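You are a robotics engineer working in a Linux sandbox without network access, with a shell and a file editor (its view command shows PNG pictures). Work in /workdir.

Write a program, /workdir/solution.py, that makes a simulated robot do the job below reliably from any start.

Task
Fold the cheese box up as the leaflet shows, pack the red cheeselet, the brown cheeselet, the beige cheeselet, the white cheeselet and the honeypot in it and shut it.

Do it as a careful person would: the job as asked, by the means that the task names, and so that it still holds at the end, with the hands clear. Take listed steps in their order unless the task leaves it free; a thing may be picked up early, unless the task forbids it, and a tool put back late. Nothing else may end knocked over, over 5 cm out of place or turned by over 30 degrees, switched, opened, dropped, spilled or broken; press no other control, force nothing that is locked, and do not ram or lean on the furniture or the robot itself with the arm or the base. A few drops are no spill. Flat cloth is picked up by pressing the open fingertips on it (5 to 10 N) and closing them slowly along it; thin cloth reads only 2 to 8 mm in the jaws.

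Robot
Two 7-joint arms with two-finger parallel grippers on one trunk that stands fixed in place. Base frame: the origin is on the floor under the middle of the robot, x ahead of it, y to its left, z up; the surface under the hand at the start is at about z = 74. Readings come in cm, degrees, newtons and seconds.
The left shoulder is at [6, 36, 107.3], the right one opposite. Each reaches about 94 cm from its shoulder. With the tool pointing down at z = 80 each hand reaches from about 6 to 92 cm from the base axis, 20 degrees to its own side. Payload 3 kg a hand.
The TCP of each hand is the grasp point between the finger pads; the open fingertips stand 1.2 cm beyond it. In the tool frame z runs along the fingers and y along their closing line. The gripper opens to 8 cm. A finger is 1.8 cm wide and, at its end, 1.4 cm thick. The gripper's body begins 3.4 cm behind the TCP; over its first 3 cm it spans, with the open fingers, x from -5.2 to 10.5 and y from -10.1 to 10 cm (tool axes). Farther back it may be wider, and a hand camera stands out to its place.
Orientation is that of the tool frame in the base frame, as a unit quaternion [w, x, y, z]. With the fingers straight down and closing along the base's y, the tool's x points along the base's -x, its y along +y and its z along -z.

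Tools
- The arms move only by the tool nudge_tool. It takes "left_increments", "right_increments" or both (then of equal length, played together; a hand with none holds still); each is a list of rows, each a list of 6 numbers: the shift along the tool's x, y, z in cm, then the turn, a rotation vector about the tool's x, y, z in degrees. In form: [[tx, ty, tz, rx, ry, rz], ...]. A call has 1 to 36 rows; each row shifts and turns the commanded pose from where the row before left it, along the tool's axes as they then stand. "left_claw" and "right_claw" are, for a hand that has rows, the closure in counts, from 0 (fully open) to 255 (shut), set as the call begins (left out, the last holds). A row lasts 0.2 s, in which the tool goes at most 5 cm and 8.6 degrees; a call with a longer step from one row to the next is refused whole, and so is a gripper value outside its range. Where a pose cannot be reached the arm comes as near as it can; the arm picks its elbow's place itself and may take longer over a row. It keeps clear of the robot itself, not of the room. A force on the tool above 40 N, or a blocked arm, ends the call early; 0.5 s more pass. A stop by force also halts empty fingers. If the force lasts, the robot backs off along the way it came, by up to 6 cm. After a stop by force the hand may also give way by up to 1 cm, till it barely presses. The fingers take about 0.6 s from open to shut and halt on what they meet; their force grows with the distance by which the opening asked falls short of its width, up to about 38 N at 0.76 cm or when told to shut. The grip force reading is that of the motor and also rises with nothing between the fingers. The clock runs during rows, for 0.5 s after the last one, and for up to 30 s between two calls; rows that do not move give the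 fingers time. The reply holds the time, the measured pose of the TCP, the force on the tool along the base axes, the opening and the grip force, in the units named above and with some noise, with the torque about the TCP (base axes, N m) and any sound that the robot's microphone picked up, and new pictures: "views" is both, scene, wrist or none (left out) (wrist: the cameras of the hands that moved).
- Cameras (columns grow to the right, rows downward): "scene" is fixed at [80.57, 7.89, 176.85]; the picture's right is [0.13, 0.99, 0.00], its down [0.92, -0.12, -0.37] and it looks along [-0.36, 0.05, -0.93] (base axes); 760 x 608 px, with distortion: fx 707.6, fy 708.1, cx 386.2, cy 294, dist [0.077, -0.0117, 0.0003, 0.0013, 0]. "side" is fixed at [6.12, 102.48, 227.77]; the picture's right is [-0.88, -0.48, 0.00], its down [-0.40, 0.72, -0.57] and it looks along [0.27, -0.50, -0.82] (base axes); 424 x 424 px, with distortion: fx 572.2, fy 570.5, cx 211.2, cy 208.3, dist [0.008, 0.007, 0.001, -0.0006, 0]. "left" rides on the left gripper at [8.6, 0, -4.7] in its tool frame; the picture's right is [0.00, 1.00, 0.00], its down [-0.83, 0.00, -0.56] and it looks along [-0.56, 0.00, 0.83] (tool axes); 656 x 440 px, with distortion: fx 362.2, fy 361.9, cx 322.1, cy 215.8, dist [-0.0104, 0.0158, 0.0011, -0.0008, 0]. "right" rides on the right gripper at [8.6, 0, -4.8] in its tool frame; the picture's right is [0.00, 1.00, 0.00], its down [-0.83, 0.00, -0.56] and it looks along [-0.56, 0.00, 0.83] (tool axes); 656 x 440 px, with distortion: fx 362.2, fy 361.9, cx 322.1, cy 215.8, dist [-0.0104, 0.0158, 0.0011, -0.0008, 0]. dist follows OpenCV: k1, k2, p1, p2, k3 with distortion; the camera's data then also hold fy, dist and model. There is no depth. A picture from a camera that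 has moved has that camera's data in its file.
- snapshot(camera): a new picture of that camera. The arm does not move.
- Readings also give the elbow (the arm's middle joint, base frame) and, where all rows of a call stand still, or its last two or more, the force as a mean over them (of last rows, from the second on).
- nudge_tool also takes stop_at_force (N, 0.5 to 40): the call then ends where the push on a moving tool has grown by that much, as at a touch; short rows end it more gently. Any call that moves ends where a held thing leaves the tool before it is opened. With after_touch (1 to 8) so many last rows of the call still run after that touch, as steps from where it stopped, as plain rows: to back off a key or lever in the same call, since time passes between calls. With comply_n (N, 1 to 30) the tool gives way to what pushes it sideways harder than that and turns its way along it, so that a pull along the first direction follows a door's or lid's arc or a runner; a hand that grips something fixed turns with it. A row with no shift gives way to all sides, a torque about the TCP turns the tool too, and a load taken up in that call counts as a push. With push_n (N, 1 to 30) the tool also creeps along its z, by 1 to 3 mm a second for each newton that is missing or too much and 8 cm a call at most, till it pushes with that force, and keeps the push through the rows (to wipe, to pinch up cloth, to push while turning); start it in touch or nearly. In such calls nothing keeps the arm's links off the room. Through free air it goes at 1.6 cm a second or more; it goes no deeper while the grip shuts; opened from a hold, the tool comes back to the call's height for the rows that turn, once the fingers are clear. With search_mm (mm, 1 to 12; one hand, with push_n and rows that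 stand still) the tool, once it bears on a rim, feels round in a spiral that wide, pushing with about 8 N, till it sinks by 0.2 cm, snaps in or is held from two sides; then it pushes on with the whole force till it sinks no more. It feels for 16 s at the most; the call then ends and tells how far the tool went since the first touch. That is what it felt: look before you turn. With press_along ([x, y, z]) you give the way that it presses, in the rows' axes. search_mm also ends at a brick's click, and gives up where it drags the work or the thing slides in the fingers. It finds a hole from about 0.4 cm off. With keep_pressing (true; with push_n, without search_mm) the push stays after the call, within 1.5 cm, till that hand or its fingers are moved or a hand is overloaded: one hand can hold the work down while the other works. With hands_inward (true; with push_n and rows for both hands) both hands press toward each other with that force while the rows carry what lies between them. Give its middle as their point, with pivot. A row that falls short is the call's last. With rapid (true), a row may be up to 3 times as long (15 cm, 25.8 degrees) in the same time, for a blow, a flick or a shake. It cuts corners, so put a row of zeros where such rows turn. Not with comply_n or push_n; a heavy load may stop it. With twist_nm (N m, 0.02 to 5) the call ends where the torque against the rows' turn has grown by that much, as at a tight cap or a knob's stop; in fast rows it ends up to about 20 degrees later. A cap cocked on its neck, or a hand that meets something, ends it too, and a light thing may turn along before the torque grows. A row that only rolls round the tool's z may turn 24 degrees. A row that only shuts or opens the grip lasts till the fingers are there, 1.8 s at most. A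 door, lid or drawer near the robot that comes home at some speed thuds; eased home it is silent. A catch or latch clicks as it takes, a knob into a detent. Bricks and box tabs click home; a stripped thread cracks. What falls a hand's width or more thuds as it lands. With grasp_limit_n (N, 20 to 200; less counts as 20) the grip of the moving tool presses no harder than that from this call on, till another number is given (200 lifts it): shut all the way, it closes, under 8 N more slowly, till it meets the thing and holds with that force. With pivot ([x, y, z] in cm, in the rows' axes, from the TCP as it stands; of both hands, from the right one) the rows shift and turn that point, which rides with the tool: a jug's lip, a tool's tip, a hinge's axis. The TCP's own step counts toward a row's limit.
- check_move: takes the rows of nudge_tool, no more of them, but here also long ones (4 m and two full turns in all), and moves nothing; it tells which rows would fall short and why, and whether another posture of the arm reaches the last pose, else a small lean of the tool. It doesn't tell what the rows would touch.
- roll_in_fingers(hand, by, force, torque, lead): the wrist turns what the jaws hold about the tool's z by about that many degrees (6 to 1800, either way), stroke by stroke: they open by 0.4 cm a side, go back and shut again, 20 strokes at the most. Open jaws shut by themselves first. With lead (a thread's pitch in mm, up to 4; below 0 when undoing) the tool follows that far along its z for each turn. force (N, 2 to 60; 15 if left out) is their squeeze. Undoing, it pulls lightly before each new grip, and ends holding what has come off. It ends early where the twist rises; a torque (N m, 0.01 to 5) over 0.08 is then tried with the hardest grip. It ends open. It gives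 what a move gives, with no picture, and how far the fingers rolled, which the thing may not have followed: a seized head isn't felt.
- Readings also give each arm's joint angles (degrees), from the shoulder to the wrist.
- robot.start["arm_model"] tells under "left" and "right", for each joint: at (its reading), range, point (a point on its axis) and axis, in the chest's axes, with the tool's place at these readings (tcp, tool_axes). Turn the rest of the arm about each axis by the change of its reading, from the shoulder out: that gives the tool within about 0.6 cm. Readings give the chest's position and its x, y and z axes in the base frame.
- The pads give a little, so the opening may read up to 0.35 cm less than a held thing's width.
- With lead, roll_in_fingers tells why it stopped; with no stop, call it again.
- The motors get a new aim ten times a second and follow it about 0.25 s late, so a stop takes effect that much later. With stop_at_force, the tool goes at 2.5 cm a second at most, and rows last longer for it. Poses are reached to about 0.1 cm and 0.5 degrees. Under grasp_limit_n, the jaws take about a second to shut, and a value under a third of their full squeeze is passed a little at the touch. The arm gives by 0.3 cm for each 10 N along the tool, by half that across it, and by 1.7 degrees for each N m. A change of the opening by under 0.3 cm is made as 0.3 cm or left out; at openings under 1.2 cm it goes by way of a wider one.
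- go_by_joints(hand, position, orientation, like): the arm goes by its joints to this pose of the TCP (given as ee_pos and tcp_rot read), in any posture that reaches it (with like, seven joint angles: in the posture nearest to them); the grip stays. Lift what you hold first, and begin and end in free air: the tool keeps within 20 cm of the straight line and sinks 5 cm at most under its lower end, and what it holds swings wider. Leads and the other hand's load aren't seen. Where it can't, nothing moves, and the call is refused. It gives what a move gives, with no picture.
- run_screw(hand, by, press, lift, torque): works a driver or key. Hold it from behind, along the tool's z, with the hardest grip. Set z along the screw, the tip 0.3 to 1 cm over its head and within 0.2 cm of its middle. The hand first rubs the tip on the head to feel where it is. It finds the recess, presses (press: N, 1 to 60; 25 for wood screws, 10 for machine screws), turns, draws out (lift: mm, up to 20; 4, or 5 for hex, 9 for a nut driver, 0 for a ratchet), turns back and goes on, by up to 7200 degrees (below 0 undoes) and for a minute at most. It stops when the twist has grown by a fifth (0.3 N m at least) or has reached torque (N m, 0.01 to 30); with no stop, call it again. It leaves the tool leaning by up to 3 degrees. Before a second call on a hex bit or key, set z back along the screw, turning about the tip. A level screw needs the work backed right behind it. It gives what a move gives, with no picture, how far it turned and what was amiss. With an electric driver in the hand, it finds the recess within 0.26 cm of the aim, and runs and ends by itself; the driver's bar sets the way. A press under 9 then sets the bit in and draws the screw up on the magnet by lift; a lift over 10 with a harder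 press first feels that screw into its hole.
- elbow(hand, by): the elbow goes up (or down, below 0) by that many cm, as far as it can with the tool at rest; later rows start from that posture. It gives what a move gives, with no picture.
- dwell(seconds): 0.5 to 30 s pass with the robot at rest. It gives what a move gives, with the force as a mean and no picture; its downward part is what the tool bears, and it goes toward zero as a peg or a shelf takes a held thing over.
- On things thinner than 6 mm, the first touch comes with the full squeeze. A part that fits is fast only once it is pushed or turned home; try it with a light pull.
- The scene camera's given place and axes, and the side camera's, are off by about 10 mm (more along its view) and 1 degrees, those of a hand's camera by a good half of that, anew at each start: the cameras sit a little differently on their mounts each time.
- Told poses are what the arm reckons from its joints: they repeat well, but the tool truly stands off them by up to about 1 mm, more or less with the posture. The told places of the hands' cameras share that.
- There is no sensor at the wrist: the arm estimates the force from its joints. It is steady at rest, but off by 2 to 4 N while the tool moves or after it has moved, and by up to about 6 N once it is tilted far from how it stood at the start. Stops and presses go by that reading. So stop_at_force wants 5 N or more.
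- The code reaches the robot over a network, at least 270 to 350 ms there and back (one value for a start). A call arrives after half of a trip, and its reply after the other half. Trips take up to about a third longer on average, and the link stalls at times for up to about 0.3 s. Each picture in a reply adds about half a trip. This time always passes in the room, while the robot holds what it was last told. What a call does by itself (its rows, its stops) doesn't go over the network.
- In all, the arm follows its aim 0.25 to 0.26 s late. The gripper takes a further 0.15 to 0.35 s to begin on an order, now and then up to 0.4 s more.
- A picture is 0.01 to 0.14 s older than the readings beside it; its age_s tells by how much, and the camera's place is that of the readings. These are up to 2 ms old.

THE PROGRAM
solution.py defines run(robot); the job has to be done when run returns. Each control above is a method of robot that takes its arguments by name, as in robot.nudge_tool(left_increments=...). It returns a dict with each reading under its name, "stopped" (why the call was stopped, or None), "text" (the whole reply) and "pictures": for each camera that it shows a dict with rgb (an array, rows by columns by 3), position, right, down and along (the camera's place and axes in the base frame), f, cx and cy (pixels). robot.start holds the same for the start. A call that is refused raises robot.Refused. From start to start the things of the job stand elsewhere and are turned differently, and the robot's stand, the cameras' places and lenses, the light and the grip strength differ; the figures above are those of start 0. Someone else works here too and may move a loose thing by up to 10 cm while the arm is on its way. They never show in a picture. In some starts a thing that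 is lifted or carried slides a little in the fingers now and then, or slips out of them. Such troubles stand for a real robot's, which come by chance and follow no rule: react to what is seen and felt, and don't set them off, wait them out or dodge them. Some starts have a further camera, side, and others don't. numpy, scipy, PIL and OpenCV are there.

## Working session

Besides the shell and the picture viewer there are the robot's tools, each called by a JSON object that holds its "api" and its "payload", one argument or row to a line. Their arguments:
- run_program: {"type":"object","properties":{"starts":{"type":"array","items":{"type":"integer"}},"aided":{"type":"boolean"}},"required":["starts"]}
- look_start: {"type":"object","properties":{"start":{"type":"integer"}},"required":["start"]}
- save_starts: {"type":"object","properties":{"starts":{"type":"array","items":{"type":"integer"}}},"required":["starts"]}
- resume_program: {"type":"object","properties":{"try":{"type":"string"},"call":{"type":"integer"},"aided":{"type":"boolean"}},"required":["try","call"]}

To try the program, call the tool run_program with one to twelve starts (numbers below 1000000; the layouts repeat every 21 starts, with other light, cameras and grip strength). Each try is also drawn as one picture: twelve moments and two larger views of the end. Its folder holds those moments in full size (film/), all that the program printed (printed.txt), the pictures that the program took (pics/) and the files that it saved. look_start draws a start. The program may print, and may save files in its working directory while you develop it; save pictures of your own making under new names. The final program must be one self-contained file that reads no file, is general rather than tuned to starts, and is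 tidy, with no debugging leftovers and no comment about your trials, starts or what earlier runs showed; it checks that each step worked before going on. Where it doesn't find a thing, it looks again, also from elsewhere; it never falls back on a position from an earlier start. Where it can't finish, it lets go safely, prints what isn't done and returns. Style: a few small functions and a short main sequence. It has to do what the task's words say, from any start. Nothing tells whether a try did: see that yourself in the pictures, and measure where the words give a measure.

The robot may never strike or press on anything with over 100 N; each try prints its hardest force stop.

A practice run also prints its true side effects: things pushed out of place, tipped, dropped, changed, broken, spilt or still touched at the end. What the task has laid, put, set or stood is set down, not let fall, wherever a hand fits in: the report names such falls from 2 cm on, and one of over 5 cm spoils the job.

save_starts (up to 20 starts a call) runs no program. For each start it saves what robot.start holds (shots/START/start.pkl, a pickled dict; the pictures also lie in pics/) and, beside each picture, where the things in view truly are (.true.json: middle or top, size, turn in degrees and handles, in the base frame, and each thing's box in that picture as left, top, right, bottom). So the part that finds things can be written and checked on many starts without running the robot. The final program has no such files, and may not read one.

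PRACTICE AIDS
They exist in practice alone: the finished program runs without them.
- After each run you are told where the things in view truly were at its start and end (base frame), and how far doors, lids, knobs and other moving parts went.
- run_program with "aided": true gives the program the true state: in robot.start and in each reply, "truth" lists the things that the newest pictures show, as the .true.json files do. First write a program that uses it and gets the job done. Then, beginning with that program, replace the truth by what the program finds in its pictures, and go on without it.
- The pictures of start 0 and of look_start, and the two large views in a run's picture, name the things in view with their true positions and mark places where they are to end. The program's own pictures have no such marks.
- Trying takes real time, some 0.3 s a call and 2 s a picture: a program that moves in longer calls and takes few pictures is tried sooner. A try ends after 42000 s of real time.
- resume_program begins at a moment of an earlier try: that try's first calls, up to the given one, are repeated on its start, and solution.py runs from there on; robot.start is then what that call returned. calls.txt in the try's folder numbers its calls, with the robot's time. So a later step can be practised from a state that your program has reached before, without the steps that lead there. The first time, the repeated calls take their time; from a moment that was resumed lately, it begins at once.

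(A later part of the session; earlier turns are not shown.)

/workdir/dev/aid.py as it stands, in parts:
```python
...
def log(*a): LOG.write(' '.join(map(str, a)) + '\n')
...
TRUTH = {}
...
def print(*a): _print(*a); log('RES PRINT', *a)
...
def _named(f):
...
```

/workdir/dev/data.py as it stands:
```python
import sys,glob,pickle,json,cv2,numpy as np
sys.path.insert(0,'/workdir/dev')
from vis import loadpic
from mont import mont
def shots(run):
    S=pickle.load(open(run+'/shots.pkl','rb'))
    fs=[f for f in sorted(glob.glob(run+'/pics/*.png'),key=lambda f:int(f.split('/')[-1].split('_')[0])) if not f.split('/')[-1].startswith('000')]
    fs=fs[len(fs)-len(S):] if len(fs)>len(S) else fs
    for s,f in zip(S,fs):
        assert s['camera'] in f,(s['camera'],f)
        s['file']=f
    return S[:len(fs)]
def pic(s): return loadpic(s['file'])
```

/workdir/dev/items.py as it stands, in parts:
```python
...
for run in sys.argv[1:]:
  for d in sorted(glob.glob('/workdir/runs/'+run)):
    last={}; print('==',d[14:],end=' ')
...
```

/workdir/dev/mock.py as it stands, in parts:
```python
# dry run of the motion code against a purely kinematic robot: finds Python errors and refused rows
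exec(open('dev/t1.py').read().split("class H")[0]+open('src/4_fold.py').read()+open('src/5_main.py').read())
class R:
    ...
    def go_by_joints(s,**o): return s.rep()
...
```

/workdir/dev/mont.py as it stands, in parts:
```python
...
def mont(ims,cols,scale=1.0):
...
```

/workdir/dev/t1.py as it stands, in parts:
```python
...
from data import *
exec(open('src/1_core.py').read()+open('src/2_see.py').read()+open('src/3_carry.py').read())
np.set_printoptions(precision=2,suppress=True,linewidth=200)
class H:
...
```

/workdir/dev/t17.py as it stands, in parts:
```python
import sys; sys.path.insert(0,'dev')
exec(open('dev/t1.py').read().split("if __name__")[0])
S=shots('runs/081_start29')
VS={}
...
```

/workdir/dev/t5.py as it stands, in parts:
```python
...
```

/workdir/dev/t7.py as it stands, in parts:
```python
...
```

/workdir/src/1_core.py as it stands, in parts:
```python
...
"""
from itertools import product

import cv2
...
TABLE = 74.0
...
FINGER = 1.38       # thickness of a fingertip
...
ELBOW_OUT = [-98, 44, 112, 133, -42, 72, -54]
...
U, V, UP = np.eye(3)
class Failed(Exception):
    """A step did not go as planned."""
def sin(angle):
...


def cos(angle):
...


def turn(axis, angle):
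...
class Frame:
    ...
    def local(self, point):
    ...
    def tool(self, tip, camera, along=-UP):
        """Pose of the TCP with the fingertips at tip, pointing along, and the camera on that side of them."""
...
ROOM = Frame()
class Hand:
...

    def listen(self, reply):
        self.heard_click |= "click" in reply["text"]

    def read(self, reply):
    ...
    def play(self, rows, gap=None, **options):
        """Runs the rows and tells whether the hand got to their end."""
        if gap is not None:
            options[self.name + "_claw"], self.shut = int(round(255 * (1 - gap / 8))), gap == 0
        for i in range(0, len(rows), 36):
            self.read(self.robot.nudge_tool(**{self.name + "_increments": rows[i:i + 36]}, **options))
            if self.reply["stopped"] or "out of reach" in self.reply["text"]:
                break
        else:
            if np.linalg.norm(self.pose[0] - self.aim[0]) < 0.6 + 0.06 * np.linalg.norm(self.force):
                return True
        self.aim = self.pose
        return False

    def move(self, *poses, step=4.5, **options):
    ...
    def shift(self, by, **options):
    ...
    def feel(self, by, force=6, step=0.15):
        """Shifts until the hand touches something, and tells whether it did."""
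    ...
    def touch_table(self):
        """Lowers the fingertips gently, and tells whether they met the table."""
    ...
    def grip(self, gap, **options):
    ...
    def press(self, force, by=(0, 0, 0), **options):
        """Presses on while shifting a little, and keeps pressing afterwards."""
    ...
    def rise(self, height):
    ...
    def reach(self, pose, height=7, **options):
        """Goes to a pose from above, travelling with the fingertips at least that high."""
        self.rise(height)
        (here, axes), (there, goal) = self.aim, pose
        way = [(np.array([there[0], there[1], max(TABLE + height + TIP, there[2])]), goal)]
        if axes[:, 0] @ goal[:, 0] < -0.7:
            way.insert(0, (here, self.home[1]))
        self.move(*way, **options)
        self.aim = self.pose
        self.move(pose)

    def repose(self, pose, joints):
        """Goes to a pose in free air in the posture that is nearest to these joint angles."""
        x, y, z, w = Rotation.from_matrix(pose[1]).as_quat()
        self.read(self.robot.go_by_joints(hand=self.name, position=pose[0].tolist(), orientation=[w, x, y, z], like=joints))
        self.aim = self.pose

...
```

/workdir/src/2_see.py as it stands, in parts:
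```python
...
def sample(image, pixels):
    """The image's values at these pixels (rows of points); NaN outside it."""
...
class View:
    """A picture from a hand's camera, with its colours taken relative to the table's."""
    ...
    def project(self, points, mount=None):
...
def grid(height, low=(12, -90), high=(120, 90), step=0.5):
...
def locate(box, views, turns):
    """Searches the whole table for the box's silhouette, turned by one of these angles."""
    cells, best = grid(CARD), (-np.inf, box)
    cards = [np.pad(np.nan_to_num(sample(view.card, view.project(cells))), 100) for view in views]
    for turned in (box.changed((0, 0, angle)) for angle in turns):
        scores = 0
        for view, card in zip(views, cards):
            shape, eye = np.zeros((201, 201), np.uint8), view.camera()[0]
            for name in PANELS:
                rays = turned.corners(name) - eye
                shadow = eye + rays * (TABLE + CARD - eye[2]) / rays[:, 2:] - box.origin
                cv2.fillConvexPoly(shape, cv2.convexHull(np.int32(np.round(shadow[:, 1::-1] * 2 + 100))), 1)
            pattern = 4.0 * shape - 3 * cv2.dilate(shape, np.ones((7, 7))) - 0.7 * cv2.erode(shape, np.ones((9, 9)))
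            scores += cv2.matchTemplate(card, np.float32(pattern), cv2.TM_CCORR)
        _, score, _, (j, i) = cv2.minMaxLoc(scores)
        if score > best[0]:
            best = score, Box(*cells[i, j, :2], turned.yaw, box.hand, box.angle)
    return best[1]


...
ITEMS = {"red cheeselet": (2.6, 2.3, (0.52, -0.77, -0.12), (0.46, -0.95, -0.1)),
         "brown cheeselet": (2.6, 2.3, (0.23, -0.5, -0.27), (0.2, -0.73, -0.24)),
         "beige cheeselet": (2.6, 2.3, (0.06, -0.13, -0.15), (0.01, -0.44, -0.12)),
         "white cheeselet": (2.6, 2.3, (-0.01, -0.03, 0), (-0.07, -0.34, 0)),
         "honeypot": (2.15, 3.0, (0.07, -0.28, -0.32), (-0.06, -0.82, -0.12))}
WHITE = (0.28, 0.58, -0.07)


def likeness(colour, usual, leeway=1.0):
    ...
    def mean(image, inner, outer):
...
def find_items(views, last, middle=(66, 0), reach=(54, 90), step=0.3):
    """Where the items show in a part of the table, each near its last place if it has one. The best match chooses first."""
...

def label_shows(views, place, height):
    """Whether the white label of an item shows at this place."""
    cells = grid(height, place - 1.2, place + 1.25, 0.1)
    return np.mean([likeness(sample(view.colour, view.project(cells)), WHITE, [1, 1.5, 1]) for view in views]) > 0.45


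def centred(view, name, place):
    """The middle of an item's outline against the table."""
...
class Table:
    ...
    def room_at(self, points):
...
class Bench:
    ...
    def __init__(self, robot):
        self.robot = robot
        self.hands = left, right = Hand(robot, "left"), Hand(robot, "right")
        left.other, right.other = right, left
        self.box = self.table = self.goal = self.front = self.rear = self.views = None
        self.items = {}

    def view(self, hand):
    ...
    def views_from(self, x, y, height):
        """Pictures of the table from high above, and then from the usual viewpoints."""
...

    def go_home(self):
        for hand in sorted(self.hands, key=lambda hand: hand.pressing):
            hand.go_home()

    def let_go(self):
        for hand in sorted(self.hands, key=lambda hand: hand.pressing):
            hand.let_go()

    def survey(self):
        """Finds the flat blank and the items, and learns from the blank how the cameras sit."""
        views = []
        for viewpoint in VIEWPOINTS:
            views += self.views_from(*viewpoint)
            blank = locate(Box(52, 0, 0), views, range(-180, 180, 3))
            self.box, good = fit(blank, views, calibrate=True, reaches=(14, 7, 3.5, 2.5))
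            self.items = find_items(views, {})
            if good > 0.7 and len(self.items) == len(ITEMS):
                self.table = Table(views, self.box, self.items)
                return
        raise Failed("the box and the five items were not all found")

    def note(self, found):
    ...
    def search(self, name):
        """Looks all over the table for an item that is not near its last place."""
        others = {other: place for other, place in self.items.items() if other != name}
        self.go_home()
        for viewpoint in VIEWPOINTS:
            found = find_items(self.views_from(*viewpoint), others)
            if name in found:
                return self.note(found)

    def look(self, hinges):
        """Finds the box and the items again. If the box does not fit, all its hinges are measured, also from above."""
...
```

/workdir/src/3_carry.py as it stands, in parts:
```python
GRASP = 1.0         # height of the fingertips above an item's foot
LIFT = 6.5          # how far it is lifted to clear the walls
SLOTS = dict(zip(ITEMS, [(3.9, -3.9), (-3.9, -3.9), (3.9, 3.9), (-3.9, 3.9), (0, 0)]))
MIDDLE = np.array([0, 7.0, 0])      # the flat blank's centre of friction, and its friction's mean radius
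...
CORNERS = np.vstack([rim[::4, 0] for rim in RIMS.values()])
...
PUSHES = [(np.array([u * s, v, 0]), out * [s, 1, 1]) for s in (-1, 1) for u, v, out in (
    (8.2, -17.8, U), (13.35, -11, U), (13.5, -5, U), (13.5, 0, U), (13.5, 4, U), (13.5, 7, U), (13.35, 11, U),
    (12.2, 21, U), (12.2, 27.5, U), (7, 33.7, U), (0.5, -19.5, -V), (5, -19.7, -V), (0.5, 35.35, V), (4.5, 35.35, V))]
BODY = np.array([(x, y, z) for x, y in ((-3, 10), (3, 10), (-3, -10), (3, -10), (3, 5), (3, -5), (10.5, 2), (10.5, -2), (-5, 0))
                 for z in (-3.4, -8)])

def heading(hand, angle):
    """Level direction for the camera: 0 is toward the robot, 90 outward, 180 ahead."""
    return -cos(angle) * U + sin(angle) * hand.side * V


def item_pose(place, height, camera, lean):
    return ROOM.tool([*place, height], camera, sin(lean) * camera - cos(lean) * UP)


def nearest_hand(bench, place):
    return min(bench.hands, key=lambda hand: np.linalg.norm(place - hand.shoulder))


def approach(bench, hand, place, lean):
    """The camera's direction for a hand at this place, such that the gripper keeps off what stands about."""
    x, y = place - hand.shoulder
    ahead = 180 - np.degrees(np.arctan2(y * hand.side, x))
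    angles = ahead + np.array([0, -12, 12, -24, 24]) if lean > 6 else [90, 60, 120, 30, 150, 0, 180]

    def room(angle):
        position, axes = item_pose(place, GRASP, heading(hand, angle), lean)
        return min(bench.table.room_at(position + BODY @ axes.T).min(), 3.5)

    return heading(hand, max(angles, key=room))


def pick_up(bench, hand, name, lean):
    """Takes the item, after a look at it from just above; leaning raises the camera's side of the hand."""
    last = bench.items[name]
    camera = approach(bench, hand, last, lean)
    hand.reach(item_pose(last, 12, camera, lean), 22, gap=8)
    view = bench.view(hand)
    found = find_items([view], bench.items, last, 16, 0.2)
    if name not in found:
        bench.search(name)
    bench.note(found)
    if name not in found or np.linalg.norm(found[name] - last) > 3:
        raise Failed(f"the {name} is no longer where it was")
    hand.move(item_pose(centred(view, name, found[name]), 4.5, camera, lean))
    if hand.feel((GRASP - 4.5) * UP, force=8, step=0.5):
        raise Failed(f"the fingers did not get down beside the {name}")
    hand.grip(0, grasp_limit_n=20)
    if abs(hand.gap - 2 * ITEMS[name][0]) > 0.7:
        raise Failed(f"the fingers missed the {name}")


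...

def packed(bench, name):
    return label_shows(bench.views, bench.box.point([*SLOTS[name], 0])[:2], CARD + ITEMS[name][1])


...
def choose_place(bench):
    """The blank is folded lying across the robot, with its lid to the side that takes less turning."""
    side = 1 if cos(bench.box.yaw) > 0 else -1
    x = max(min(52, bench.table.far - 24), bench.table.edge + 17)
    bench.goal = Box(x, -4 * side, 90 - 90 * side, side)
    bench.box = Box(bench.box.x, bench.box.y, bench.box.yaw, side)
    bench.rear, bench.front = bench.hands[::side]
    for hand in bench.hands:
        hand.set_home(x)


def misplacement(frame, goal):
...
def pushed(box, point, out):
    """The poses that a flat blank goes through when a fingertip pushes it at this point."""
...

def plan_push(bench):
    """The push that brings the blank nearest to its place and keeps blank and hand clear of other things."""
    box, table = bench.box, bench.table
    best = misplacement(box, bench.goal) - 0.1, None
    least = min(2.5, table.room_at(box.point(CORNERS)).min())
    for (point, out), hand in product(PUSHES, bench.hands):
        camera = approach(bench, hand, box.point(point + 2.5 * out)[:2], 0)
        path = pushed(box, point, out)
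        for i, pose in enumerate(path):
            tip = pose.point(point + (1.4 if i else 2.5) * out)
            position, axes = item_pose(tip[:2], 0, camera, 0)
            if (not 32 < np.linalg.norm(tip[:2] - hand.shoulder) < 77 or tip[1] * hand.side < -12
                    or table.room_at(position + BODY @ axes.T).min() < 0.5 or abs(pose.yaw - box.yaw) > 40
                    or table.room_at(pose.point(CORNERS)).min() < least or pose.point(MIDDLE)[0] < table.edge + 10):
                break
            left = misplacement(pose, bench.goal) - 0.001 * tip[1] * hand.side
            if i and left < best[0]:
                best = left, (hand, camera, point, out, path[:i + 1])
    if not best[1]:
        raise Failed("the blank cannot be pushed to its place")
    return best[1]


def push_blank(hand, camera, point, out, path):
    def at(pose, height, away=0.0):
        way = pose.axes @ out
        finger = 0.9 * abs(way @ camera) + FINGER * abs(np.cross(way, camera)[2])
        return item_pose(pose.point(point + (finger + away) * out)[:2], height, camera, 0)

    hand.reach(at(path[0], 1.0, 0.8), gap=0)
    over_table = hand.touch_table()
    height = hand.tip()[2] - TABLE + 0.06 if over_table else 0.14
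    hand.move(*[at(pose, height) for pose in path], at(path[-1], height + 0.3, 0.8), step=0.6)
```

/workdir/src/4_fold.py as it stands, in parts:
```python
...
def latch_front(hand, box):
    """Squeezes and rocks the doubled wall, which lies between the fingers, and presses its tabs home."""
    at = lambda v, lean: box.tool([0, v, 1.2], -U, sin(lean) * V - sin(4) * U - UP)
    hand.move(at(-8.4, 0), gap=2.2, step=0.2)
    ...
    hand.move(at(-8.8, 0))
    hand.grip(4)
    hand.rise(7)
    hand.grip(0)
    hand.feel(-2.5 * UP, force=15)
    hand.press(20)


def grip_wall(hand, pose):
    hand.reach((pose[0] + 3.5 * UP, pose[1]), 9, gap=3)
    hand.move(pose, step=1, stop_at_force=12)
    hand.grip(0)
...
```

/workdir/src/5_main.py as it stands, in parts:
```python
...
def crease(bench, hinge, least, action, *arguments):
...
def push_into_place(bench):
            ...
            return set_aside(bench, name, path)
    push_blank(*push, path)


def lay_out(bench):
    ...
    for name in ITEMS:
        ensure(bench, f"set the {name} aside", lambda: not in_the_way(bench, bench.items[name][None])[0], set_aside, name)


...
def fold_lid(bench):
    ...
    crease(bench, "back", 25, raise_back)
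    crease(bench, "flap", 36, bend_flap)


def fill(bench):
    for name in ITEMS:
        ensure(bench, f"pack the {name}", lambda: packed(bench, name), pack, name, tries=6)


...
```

```bash
cd /workdir && cp -r src /tmp/src_081 && python3 - <<'E'
import re
def sub(f,a,b,n=1):
    s=open(f).read(); assert s.count(a)>=1,(f,a); assert n!=1 or s.count(a)==1,(f,a,s.count(a)); open(f,'w').write(s.replace(a,b))
c='src/1_core.py'
sub(c,'''    def listen(self, reply):''','''    def heading(self, angle):
        """A level direction: 0 is toward the robot, 90 outward, 180 ahead. The wrist cannot pass through inward."""
        return -cos(angle) * U + sin(angle) * self.side * V

    def bearing(self, direction):
        return np.degrees(np.arctan2(direction[0], direction[1] * self.side)) + 90

    def listen(self, reply):''')
sub(c,'''        else:
            if np.linalg.norm(self.pose[0] - self.aim[0]) < 0.6 + 0.06 * np.linalg.norm(self.force):
                return True
''','''        else:
            if np.linalg.norm(self.pose[0] - self.aim[0]) < 0.9 + 0.06 * np.linalg.norm(self.force):
                return True
''')
sub(c,'''        if axes[:, 0] @ goal[:, 0] < -0.7:
''','''        if abs(self.bearing(axes[:, 0]) - self.bearing(goal[:, 0])) > 134:
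''')
s=open(c).read()
s=s[:s.index('    def repose(self')]+'''    def go_home(self):
        """Returns to the viewpoint beside the box."""
        if np.linalg.norm(self.pose[0] - self.home[0]) < 1:
            return
        self.rise(7)
        if abs(self.pose[0][1] - self.other.pose[0][1]) < 22:
            self.shift(8 * self.side * V)
        self.rise(24)
        self.move(self.home, gap=8)

    def spread(self):
        """Swings the elbow out of the other arm's way. If there is no way to that posture, it tries others."""
        x, y, z, w = Rotation.from_matrix(self.home[1]).as_quat()
        for offset in (0 * UP, 6 * UP, 6 * self.side * V, 6 * U):
            if np.abs(np.subtract(self.reply[self.name + "_joint angles"], ELBOW_OUT)).max() < 20:
                break
            with suppress(self.robot.Refused):
                self.read(self.robot.go_by_joints(hand=self.name, position=(self.home[0] + offset).tolist(),
                                                  orientation=[w, x, y, z], like=ELBOW_OUT))
        self.aim = self.pose
'''
open(c,'w').write(s)
sub(c,'from itertools import product\n','from contextlib import suppress\nfrom itertools import product\n')
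e='src/2_see.py'
sub(e,'''            hand.go_home()

''','''            hand.go_home()
        for hand in self.hands:
            hand.spread()

''')
sub(e,'''WHITE = (0.28, 0.58, -0.07)
''','''POT = "honeypot"
WHITE, AMBER, GOLD = (0.28, 0.58, -0.07), (0.62, -0.2, -0.31), (0.42, 0, -0.6)
''')
sub(e,'''def label_shows(''','''def find_lying(views, items, middle=(66, 0), reach=(54, 90)):
    """Where the honeypot lies on its side and which way its gold lid points, if it shows so."""
    radius, cells, best = ITEMS[POT][0], grid(3, np.subtract(middle, reach), np.add(middle, reach), 0.3), (0.2, None)
    free = np.all([np.linalg.norm(cells[..., :2] - items[name], axis=-1) > 4 for name in items if name != POT], 0)
    for view in views:
        amber, gold = (np.float32(likeness(view.colour, tint, [1.2, 2, 1.3])) for tint in (AMBER, GOLD))
        near = [cv2.blur(np.nan_to_num(sample(image, view.project(cells))), (11, 11)) for image in (amber, gold ** 2)]
        rough = cells.reshape(-1, 3)[np.argmax(near[0] * near[1] * free)]
        places = grid(radius, rough[:2] - 2.4, rough[:2] + 2.5, 0.2).reshape(-1, 1, 3)
        for lid in (turn(UP, angle) @ U for angle in range(0, 360, 5)):
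            ring = np.array([turn(lid, angle) @ UP for angle in range(-120, 121, 12)]) * radius
            ring = ring[ring @ (view.camera()[0] - rough) > 0.5 * np.linalg.norm(view.camera()[0] - rough)]
            share = lambda image, *steps: np.mean(
                [np.nan_to_num(sample(image, view.project(places + ring + step * lid))) for step in steps], (0, 2))
            score = share(amber, -1.2, -0.5, 0.3) * share(gold, 0.9, 1.25)
            if score.max() > best[0]:
                best = score.max(), (places[score.argmax(), 0, :2], lid)
    return best[1]


def label_shows(''')
sub(e,'''            found = find_items(self.views_from(*viewpoint), others)
            if name in found:
''','''            views = self.views_from(*viewpoint)
            found = find_items(views, others)
            lying = name == POT and name not in found and find_lying(views, others)
            if lying:
                found[name] = lying[0]
            if name in found:
''')
k='src/3_carry.py'
s=open(k).read()
a,b=s.index('def heading('),s.index('def packed(')
s=s[:a]+'''def item_pose(place, height, camera, lean):
    """Leaning raises the camera's side of the hand."""
    return ROOM.tool([*place, height], camera, sin(lean) * camera - cos(lean) * UP)


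def nearest_hand(bench, place):
    return min(bench.hands, key=lambda hand: np.linalg.norm(place - hand.shoulder))


def lean_for(hand, place):
    """How far the hand has to lean forward to reach this place."""
    return np.interp(np.linalg.norm(place - hand.shoulder), [76, 80.5, 83.5, 86, 88.4], [0, 10, 20, 28, 38])


def approach(bench, hand, place, lean, angles=(90, 60, 120, 30, 150, 0, 180)):
    """The camera's direction for a hand at this place, such that the gripper keeps off what stands about."""
    if lean > 6:
        angles = hand.bearing(place - hand.shoulder) + np.array([0, -12, 12, -24, 24])

    def room(angle):
        position, axes = item_pose(place, GRASP, hand.heading(angle), lean)
        return min(bench.table.room_at(position + BODY @ axes.T).min(), 3.5)

    return hand.heading(max(angles, key=room))


def hover(bench, hand, place, camera, lean):
    hand.reach(item_pose(place, 12, camera, lean), 22, gap=8)
    return bench.view(hand)


def grasp(hand, name, pose, width):
    hand.move((pose[0] + 3.5 * UP, pose[1]))
    if hand.feel(-3.5 * UP, force=8, step=0.5):
        raise Failed(f"the fingers did not get down beside the {name}")
    hand.grip(0, grasp_limit_n=20)
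    if abs(hand.gap - width) > 0.7:
        raise Failed(f"the fingers missed the {name}")


def pick_up(bench, hand, name, lean):
    """Takes the item, after a look at it from just above."""
    last = bench.items[name]
    camera = approach(bench, hand, last, lean)
    view = hover(bench, hand, last, camera, lean)
    found = find_items([view], bench.items, last, 16, 0.2)
    bench.note(found)
    lying = name == POT and name not in found and find_lying([view], bench.items, last, 14)
    if lying:
        stand_up(bench, hand, *lying)
        raise Failed(f"the {name} had to be stood up first")
    if name not in found:
        bench.search(name)
    if name not in found or np.linalg.norm(found[name] - last) > 3:
        raise Failed(f"the {name} is no longer where it was")
    grasp(hand, name, item_pose(centred(view, name, found[name]), GRASP, camera, lean), 2 * ITEMS[name][0])


def carry(bench, hand, name, lift, way, pose):
    """Lifts the held item, takes it through the poses of the way, and lets go of it once it stands at the last pose."""
    width = hand.gap
    try:
        hand.shift(lift * UP, step=1.5)
        hand.move(*way, (pose[0] + lift * UP, pose[1]), step=1.8)
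        hand.move((pose[0] + 1.5 * UP, pose[1]), step=1, stop_at_force=10)
        hand.feel(-1.6 * UP)
    finally:
        bench.items[name] = hand.tip()[:2]
    if abs(hand.gap - width) > 0.5:
        raise Failed(f"the {name} slipped out")
    hand.grip(width + 0.85, grasp_limit_n=200)
    hand.shift(3 * UP, step=1)


def in_the_way(bench, places, path=(), margin=0):
    """Which of these places the blank passes on this path or its way in, or the fingers that fold it."""
    points = np.c_[places, np.zeros(len(places))]
    u, v, _ = bench.goal.local(points).T
    found = (np.abs(u) < 21.5 + margin) & (v > -31 - margin) & (v < 43 + margin)
    for pose in (bench.box, *path):
        u, v, _ = pose.local(points).T
        found |= np.hypot(np.maximum(np.abs(u) - 10, 0), np.maximum(np.abs(v - 7.9) - 24, 0)) < 9.5 + margin
    return found


def free_spot(bench, hand, name, nearest, farthest, path=()):
    """The free spot next to the item that lies within these distances from the hand's shoulder."""
    table = bench.table
    spots = table.cells[(table.margin > 6) & (table.room > 12)]
    distance = np.linalg.norm(spots - hand.shoulder, axis=1)
    spots = spots[(distance > nearest) & (distance < farthest) & ~in_the_way(bench, spots, path, 2)]
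    for other in bench.items.keys() - {name}:
        spots = spots[np.linalg.norm(spots - bench.items[other], axis=1) > 9.5]
    if not len(spots):
        raise Failed(f"there is no free spot for the {name}")
    return spots[np.argmin(np.linalg.norm(spots - bench.items[name], axis=1))]


def set_aside(bench, name, path=()):
    """Moves the item to a free spot that an upright hand reaches well."""
    hand = nearest_hand(bench, bench.items[name])
    lean = lean_for(hand, bench.items[name])
    spot = free_spot(bench, hand, name, 38 + 0.8 * lean, 74, path)
    pick_up(bench, hand, name, lean)
    carry(bench, hand, name, 4, [], item_pose(spot, GRASP, approach(bench, hand, spot, lean), lean))


def stand_up(bench, hand, place, lid):
    """Takes the fallen honeypot by its ends and lays it in the open; then takes it round its body and turns it upright."""
    (radius, height), bench.items[POT] = ITEMS[POT][:2], place
    spot = free_spot(bench, hand, POT, 52, 71)
    across = (hand.bearing(np.cross(UP, lid)) - 45) % 180 + 45
    camera = approach(bench, hand, place, 0, [across, across - 180] if across > 130 else [across])
    lean = lean_for(hand, place) * np.sign(camera[0])
    hand.reach(item_pose(place, 12, camera, lean), 12)
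    grasp(hand, POT, item_pose(place, 1.4, camera, lean), height)
    wanted = hand.heading(hand.bearing(spot - hand.shoulder) - 60)
    way = [item_pose(spot, 1.4 + LIFT, direction, 0) for direction in (camera, hand.heading(90))]
    carry(bench, hand, POT, LIFT, way, item_pose(spot, 1.4, np.cross(UP, wanted) * (camera @ np.cross(UP, lid)), 0))
    lying = find_lying([hover(bench, hand, spot, wanted, 0)], bench.items, spot, 8)
    if not lying or lying[1] @ wanted < 0.7:
        raise Failed(f"the {POT} did not stay as it was laid")
    place, lid = lying
    grasp(hand, POT, item_pose(place, 0.95, lid, -17), 2 * radius)
    carry(bench, hand, POT, 4, [], item_pose(spot, 1.5, lid, 46))


'''+s[b:]
open(k,'w').write(s)
sub(k,"LIFT = 6.5 ","LIFT = 7.0 ")
sub(k,'''    x = max(min(52, bench.table.far - 24), bench.table.edge + 17)
''','''    edge, far = bench.table.edge, bench.table.far
    x = max(min(np.clip(edge + 20, 52, 55), far - 24), edge + 17)
''')
a,b=None,None
s=open(k).read()
s=s[:s.index('def plan_push')]+'''def plan_push(bench):
    """The push that brings the blank nearest to its place and keeps blank and hand clear of other things."""
    box, table, best = bench.box, bench.table, (0.1, None)
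    least = min(2.5, table.room_at(box.point(CORNERS)).min())
    nearest = min(table.edge + 16, box.point(MIDDLE)[0] - 0.5)
    for (point, out), hand in product(PUSHES, bench.hands):
        start = box.point(point + 2.5 * out)[:2]
        camera = approach(bench, hand, start, 0)
        worth = (1 if start[0] > table.edge else 0.6) * (0.3 if np.linalg.norm(start - bench.last_push) < 1 else 1)
        path = pushed(box, point, out)
        for i, pose in enumerate(path):
            tip = pose.point(point + 1.4 * out)[:2] if i else start
            position, axes = item_pose(tip, 0, camera, 0)
            if (not 32 < np.linalg.norm(tip - hand.shoulder) < 77 or tip[1] * hand.side < -12
                    or table.room_at(position + BODY @ axes.T).min() < 0.5 or abs(pose.yaw - box.yaw) > 40
                    or table.room_at(pose.point(CORNERS)).min() < least or pose.point(MIDDLE)[0] < nearest):
                break
            gain = worth * (misplacement(box, bench.goal) - misplacement(pose, bench.goal)) + 0.001 * tip[1] * hand.side
            if i and gain > best[0]:
                best = gain, (hand, camera, point, out, path[:i + 1])
    if not best[1]:
        raise Failed("the blank cannot be pushed to its place")
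    return best[1]


def push_blank(bench, hand, camera, point, out, path):
    def at(pose, height, away=0.0):
        way = pose.axes @ out
        finger = 0.9 * abs(way @ camera) + FINGER * abs(np.cross(way, camera)[2])
        return item_pose(pose.point(point + (finger + away) * out)[:2], height, camera, 0)

    bench.last_push = bench.box.point(point + 2.5 * out)[:2]
    hand.reach(at(path[0], 1.0, 0.8), gap=0)
    height = hand.tip()[2] - TABLE + 0.08 if hand.touch_table() else 0.18
    hand.move(at(path[0], height, 0.8), *[at(pose, height) for pose in path], step=0.6, stop_at_force=15)
    hand.move(at(path[-1], height + 0.3, 0.8))
'''
open(k,'w').write(s)
sub(e,"        self.items = {}\n","        self.items, self.last_push = {}, np.zeros(2)\n")
m='src/5_main.py'
sub(m,"push_blank(*push, path)","push_blank(bench, *push, path)")
sub(m,"pack, name, tries=6","pack, name, tries=8")
sub(m,"set_aside, name)","set_aside, name, tries=6)")
sub(m,'''    crease(bench, "flap", 36, bend_flap)
''','''    crease(bench, "flap", 36, bend_flap)
    press_wall(bench.front, bench.box)
    bench.go_home()
''')
f='src/4_fold.py'
sub(f,'''    hand.grip(4)
    hand.rise(7)
    hand.grip(0)
    hand.feel(-2.5 * UP, force=15)
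    hand.press(20)
''','''    hand.grip(4)
    press_wall(hand, box)


def press_wall(hand, box):
    hand.reach(box.tool([0, -8.8, 7], -U, -sin(4) * U - UP))
    hand.grip(0)
    hand.feel(-2.5 * UP, force=15)
    hand.press(20)
''')
E
cat >> dev/t17.py <<'E'
E
python3 - <<'E'
import sys; sys.path.insert(0,'/workdir/dev')
import os; os.chdir('/workdir')
src=open('dev/t1.py').read().split("if __name__")[0]
exec(src)
exec(open('src/2_see.py').read().split('def find_lying')[1].split('def label_shows')[0].join(['def find_lying','']).replace('(0.2, None)','(0, None)').replace('return best[1]','return best'))
S=shots('runs/081_start29')
items={t['name']:np.array(t['centre'][:2]) for s in S if s['n']<800 for t in s['truth'] if t['name'] in ITEMS}
for s in S:
    if 790<s['n']<862:
        h=H(s['camera']); h.mount=s['mount']; v=View(h,pic(s),s['tool'],s['gap']); t=time.time()
        sc,r=find_lying([v],items)
        print(s['n'],s['camera'],'%.2f'%sc,r and (r[0],np.degrees(np.arctan2(r[1][1],r[1][0])).round()),'%.1f'%(time.time()-t),'hon' if POT in find_items([v],{}) else '')
E
```

```text
795 left 0.03 (array([93.6,  0.8]), np.float64(140.0)) 0.4 
796 right 0.04 (array([ 76. , -33.5]), np.float64(30.0)) 0.5 
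799 right 0.02 (array([ 79.2, -32.7]), np.float64(120.0)) 0.5 hon
809 left 0.03 (array([93.4,  2.3]), np.float64(135.0)) 0.4 
810 right 0.29 (array([ 77.7, -28.2]), np.float64(115.0)) 0.5 
813 right 0.11 (array([ 78. , -28.1]), np.float64(110.0)) 0.5 
823 left 0.04 (array([114.2,  45.2]), np.float64(-160.0)) 0.4 
824 right 0.31 (array([ 78.4, -27.6]), np.float64(120.0)) 0.4 
829 left 0.03 (array([56. ,  5.6]), np.float64(-95.0)) 0.5 
830 right 0.28 (array([ 77.7, -28.2]), np.float64(110.0)) 0.5 
837 left 0.03 (array([86.9, 52.7]), np.float64(-155.0)) 0.4 
838 right 0.37 (array([ 78. , -27.8]), np.float64(120.0)) 0.4 
843 left 0.03 (array([95.2, -0.3]), np.float64(110.0)) 0.4 
844 right 0.27 (array([ 77.8, -28. ]), np.float64(115.0)) 0.4 
851 left 0.08 (array([113.3,  63.4]), np.float64(-95.0)) 0.4 
852 right 0.23 (array([ 79. , -27.4]), np.float64(120.0)) 0.5 
857 left 0.03 (array([93.4,  1. ]), np.float64(-55.0)) 0.5 
858 right 0.27 (array([ 77.8, -28.2]), np.float64(110.0)) 0.4 
859 left 0.03 (array([95.4, -0.4]), np.float64(130.0)) 0.4 
860 right 0.27 (array([ 77.8, -28.2]), np.float64(115.0)) 0.4 
```

```bash
cd /workdir && cat > dev/t17.py <<'E'
import sys; sys.path.insert(0,'dev')
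exec(open('dev/t1.py').read().split("if __name__")[0])
ims=[]
for run,ns in (('081_start29',(799,813,810,824)),('081_start33',None),('081_start39',None)):
    S=shots('runs/'+run)
    ns=ns or [s['n'] for s in S if s['n']>600][6:8]
    for s in S:
        if s['n'] in ns:
            h=H(s['camera']); h.mount=s['mount']; v=View(h,pic(s),s['tool'],s['gap']); c=np.nan_to_num(v.colour)
            sat=np.clip((c[...,0]-c[...,2])/1.2,0,1); g=np.clip((-c[...,2]-c[...,0]+0.5),0,1)
            ims+=[v.picture['rgb'][:,:,::-1].copy()]+[cv2.applyColorMap(np.uint8(255*x),cv2.COLORMAP_TURBO) for x in (sat,g)]
cv2.imwrite('dev/v.png',mont(ims[:18],6,0.45))
E
python3 dev/t17.py
```

```text
(no output)
```

View /workdir/dev/v.png

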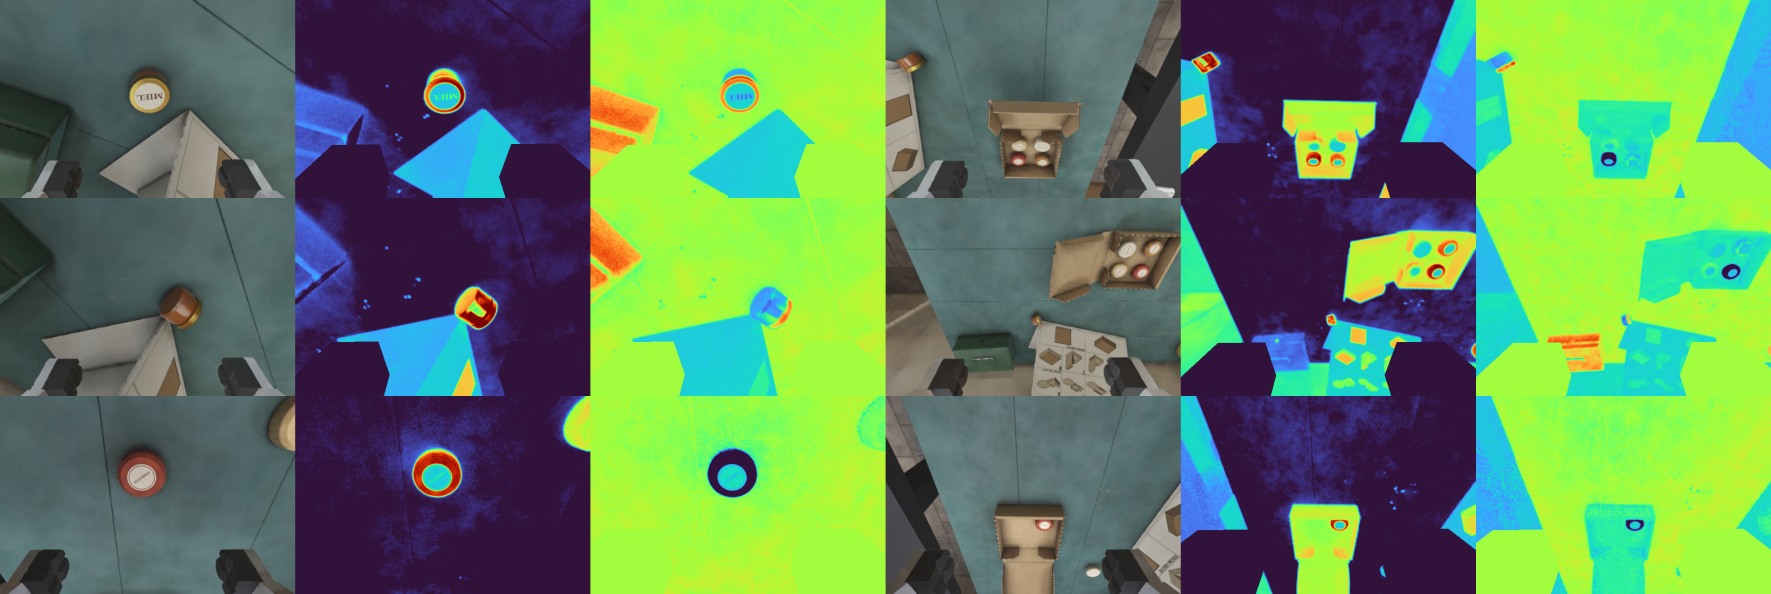

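```bash
cd /workdir && python3 - <<'E'
def sub(f,a,b):
    s=open(f).read(); assert s.count(a)==1,(f,a,s.count(a)); open(f,'w').write(s.replace(a,b))
e='src/2_see.py'
sub(e,'WHITE, AMBER, GOLD = (0.28, 0.58, -0.07), (0.62, -0.2, -0.31), (0.42, 0, -0.6)\n','WHITE = (0.28, 0.58, -0.07)\n')
s=open(e).read()
a,b=s.index('def find_lying('),s.index('def label_shows(')
s=s[:a]+'''def find_lying(views, items, middle=(66, 0), reach=(54, 90)):
    """Where the honeypot lies on its side and which way its gold lid points, if it shows so."""
    radius, cells, best = ITEMS[POT][0], grid(3, np.subtract(middle, reach), np.add(middle, reach), 0.3), (0.3, None)
    free = np.all([np.linalg.norm(cells[..., :2] - items[name], axis=-1) > 4 for name in items if name != POT], 0)
    for view in views:
        red, _, blue = np.moveaxis(np.nan_to_num(view.colour), -1, 0)
        vivid, tint = np.clip((red - blue - 0.4) / 0.3, 0, 1), (red + blue - 0.04) / 0.2
        amber, gold = vivid * np.clip(tint, 0, 1), vivid * np.clip(-tint, 0, 1)
        near = [cv2.blur(np.nan_to_num(sample(image, view.project(cells))), (11, 11)) for image in (amber, gold)]
        rough = cells.reshape(-1, 3)[np.argmax(near[0] * near[1] * free)]
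        places, sight = grid(radius, rough[:2] - 2.4, rough[:2] + 2.5, 0.2).reshape(-1, 1, 3), view.camera()[0] - rough
        for lid in (turn(UP, angle) @ U for angle in range(0, 360, 4)):
            ring = np.array([turn(lid, angle) @ UP for angle in range(-120, 121, 10)])
            ring = radius * ring[ring @ sight > 0.1 * np.linalg.norm(sight)]
            body, band = (np.mean([np.nan_to_num(sample(image, view.project(places + ring + step * lid))) for step in steps], (0, 2))
                          for image, steps in ((amber, (-1.3, -0.8, -0.2, 0.4)), (gold, (1.0, 1.3))))
            if np.max(body * band) > best[0]:
                best = np.max(body * band), (places[np.argmax(body * band), 0, :2], lid)
    return best[1]


'''+s[b:]
open(e,'w').write(s)
E
cat > dev/t18.py <<'E'
import sys; sys.path.insert(0,'/workdir/dev')
exec(open('dev/t1.py').read().split("if __name__")[0])
exec(open('src/2_see.py').read().split('def find_lying')[1].split('def label_shows')[0].join(['def find_lying','']).replace('(0.3, None)','(0, None)').replace('return best[1]','return best'))
for run in sorted(glob.glob('runs/'+sys.argv[1])):
  S=shots(run); items={}; out=[]; neg=[]
  for s in S:
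    items.update({t['name']:np.array(t['centre'][:2]) for t in s['truth'] if t['name'] in ITEMS})
    if int(sys.argv[2])<s['n']<int(sys.argv[3]) and 'mount' in s:
        h=H(s['camera']); h.mount=s['mount']; v=View(h,pic(s),s['tool'],s['gap']); t=[t for t in s['truth'] if t['name']==POT]
        sc,r=find_lying([v],items)
        if t and t[0]['tilt']>60 and r is not None and np.linalg.norm(r[0]-t[0]['centre'][:2])<3: out.append('%d%s %.2f e%.1f a%.0f%s'%(s['n'],'h' if s['tool'][0][2]<90 else '',sc,np.linalg.norm(r[0]-t[0]['centre'][:2]),np.degrees(np.arctan2(r[1][1],r[1][0])),'!UP' if POT in find_items([v],{}) else ''))
        else: neg.append(round(float(sc),2))
  print(run[5:],' | '.join(out),'\n   neg',sorted(neg)[-5:])
E
python3 dev/t18.py 081_start29 780 862; python3 dev/t18.py '081_start3[36]' 0 120
```

```text
081_start29 810 0.59 e0.2 a112 | 813h 0.43 e0.2 a104 | 824 0.43 e0.5 a124 | 830 0.58 e0.2 a112 | 838 0.50 e0.2 a120 | 844 0.59 e0.2 a112 | 852 0.44 e0.4 a116 | 858 0.59 e0.2 a112 | 860 0.59 e0.2 a112 
   neg [0.11, 0.12, 0.13, 0.13, 0.14]
081_start33  
   neg [0.04, 0.06, 0.09, 0.14, 0.19]
081_start36  
   neg [0.15, 0.15, 0.15, 0.15, 0.18]
```

```bash
cd /workdir && cat > dev/x_lay.py <<'E'
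def fold_lid(bench): pass
def fill(bench): pass
def shut(bench): pass
stand_up = _named(stand_up)
def pot(tag):
    t = TRUTH[POT]; log('RES POT', tag, t['centre'], 'yaw', t['yaw'], 'tilt', t['tilt'])
def fold_tray(bench):
    log('RES table edge %.0f far %.0f goal %.1f' % (bench.table.edge, bench.table.far, bench.goal.x))
    rng = np.random.default_rng(int(abs(bench.items[POT][0] * 1000)))
    for k in range(2):
        hand = nearest_hand(bench, bench.items[POT])
        spot = free_spot(bench, hand, POT, 52, 71)
        if np.linalg.norm(spot - bench.items[POT]) > 2:
            try:
                lean = lean_for(hand, bench.items[POT]); pick_up(bench, hand, POT, lean)
                carry(bench, hand, POT, 4, [], item_pose(spot, GRASP, approach(bench, hand, spot, lean), lean))
            except Failed as e: print(e); bench.let_go(); bench.go_home(); bench.look({}); continue
        camera = hand.heading(hand.bearing(spot - hand.shoulder) - rng.uniform(-25, 110))
        first, last = (46, -21) if k else (-20, 48)
        try:
            view = hover(bench, hand, bench.items[POT], camera, 0)
            place = centred(view, POT, find_items([view], bench.items, bench.items[POT], 16, 0.2)[POT])
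            grasp(hand, POT, item_pose(place + 1.25 * sin(first) * camera[:2], 1.5 if k else 0.8, camera, first), 4.3)
            carry(bench, hand, POT, 4, [], item_pose(spot, 1.5, camera, last))
        except Failed as e: print('laying', e); bench.let_go()
        bench.go_home(); bench.look({}); pot('laid %.0f' % np.degrees(np.arctan2(*(camera * (1 if k else -1))[1::-1])))
        for _ in range(3):
            try:
                hand = nearest_hand(bench, bench.items[POT]); pick_up(bench, hand, POT, 0); bench.let_go(); bench.go_home(); break
            except Failed as e: print(e); bench.let_go(); bench.go_home(); bench.look({}); pot('after')
E
sed -i 's/^    def __init__(s,n): s.name=n;.*/&\n    heading,bearing,set_home=Hand.heading,Hand.bearing,Hand.set_home/' dev/t1.py
sed -i 's/hands=\[H(.left.),H(.right.)\])/hands=[H("left"),H("right")],last_push=np.zeros(2))/' dev/t5.py dev/t7.py
python3 dev/t5.py; sed -i 's/r=dict(stopped=stop,text=.heard: click.,time=s.t); s.n+=1/&; r.update({n+"_joint angles":[0]*7 for n in s.p})/' dev/mock.py; python3 dev/mock.py; dev/build aid dev/x_lay.py
```

```text
start1 19r(12,28) 17r(13,11) 14l(-5,-20) 10l(8,-18) 5r(-13,11) 3r(4,35) 1.1 0.4s
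start8 17l(14,-5) 12r(7,34) 6l(0,-20) 1.3 0.4s
start0 20l(14,-5) 15r(-14,7) 15l(4,35) 3l(-13,11) 2r(8,-18) 1.0 0.4s
start12 36l(-12,21) 27l(-5,-20) 16r(-12,28) 6l(-5,-20) 4r(14,4) 0.7 0.3s
start16 18r(13,11) 11r(5,-20) 5r(-8,-18) 2l(12,21) 1l(0,35) 0.1 0.3s
start17 14l(8,-18) 9r(12,21) 4l(0,-20) 0.4 0.4s
start19 31l(13,-11) 25l(4,35) 12l(14,4) 7l(4,35) 4r(8,-18) 2l(-7,34) 1.0 0.3s
start2 25r(13,-11) 16r(-12,28) 7l(8,-18) 2r(-4,35) 1.3 0.4s
413 489.99999999998255
413 489.79999999998256
```

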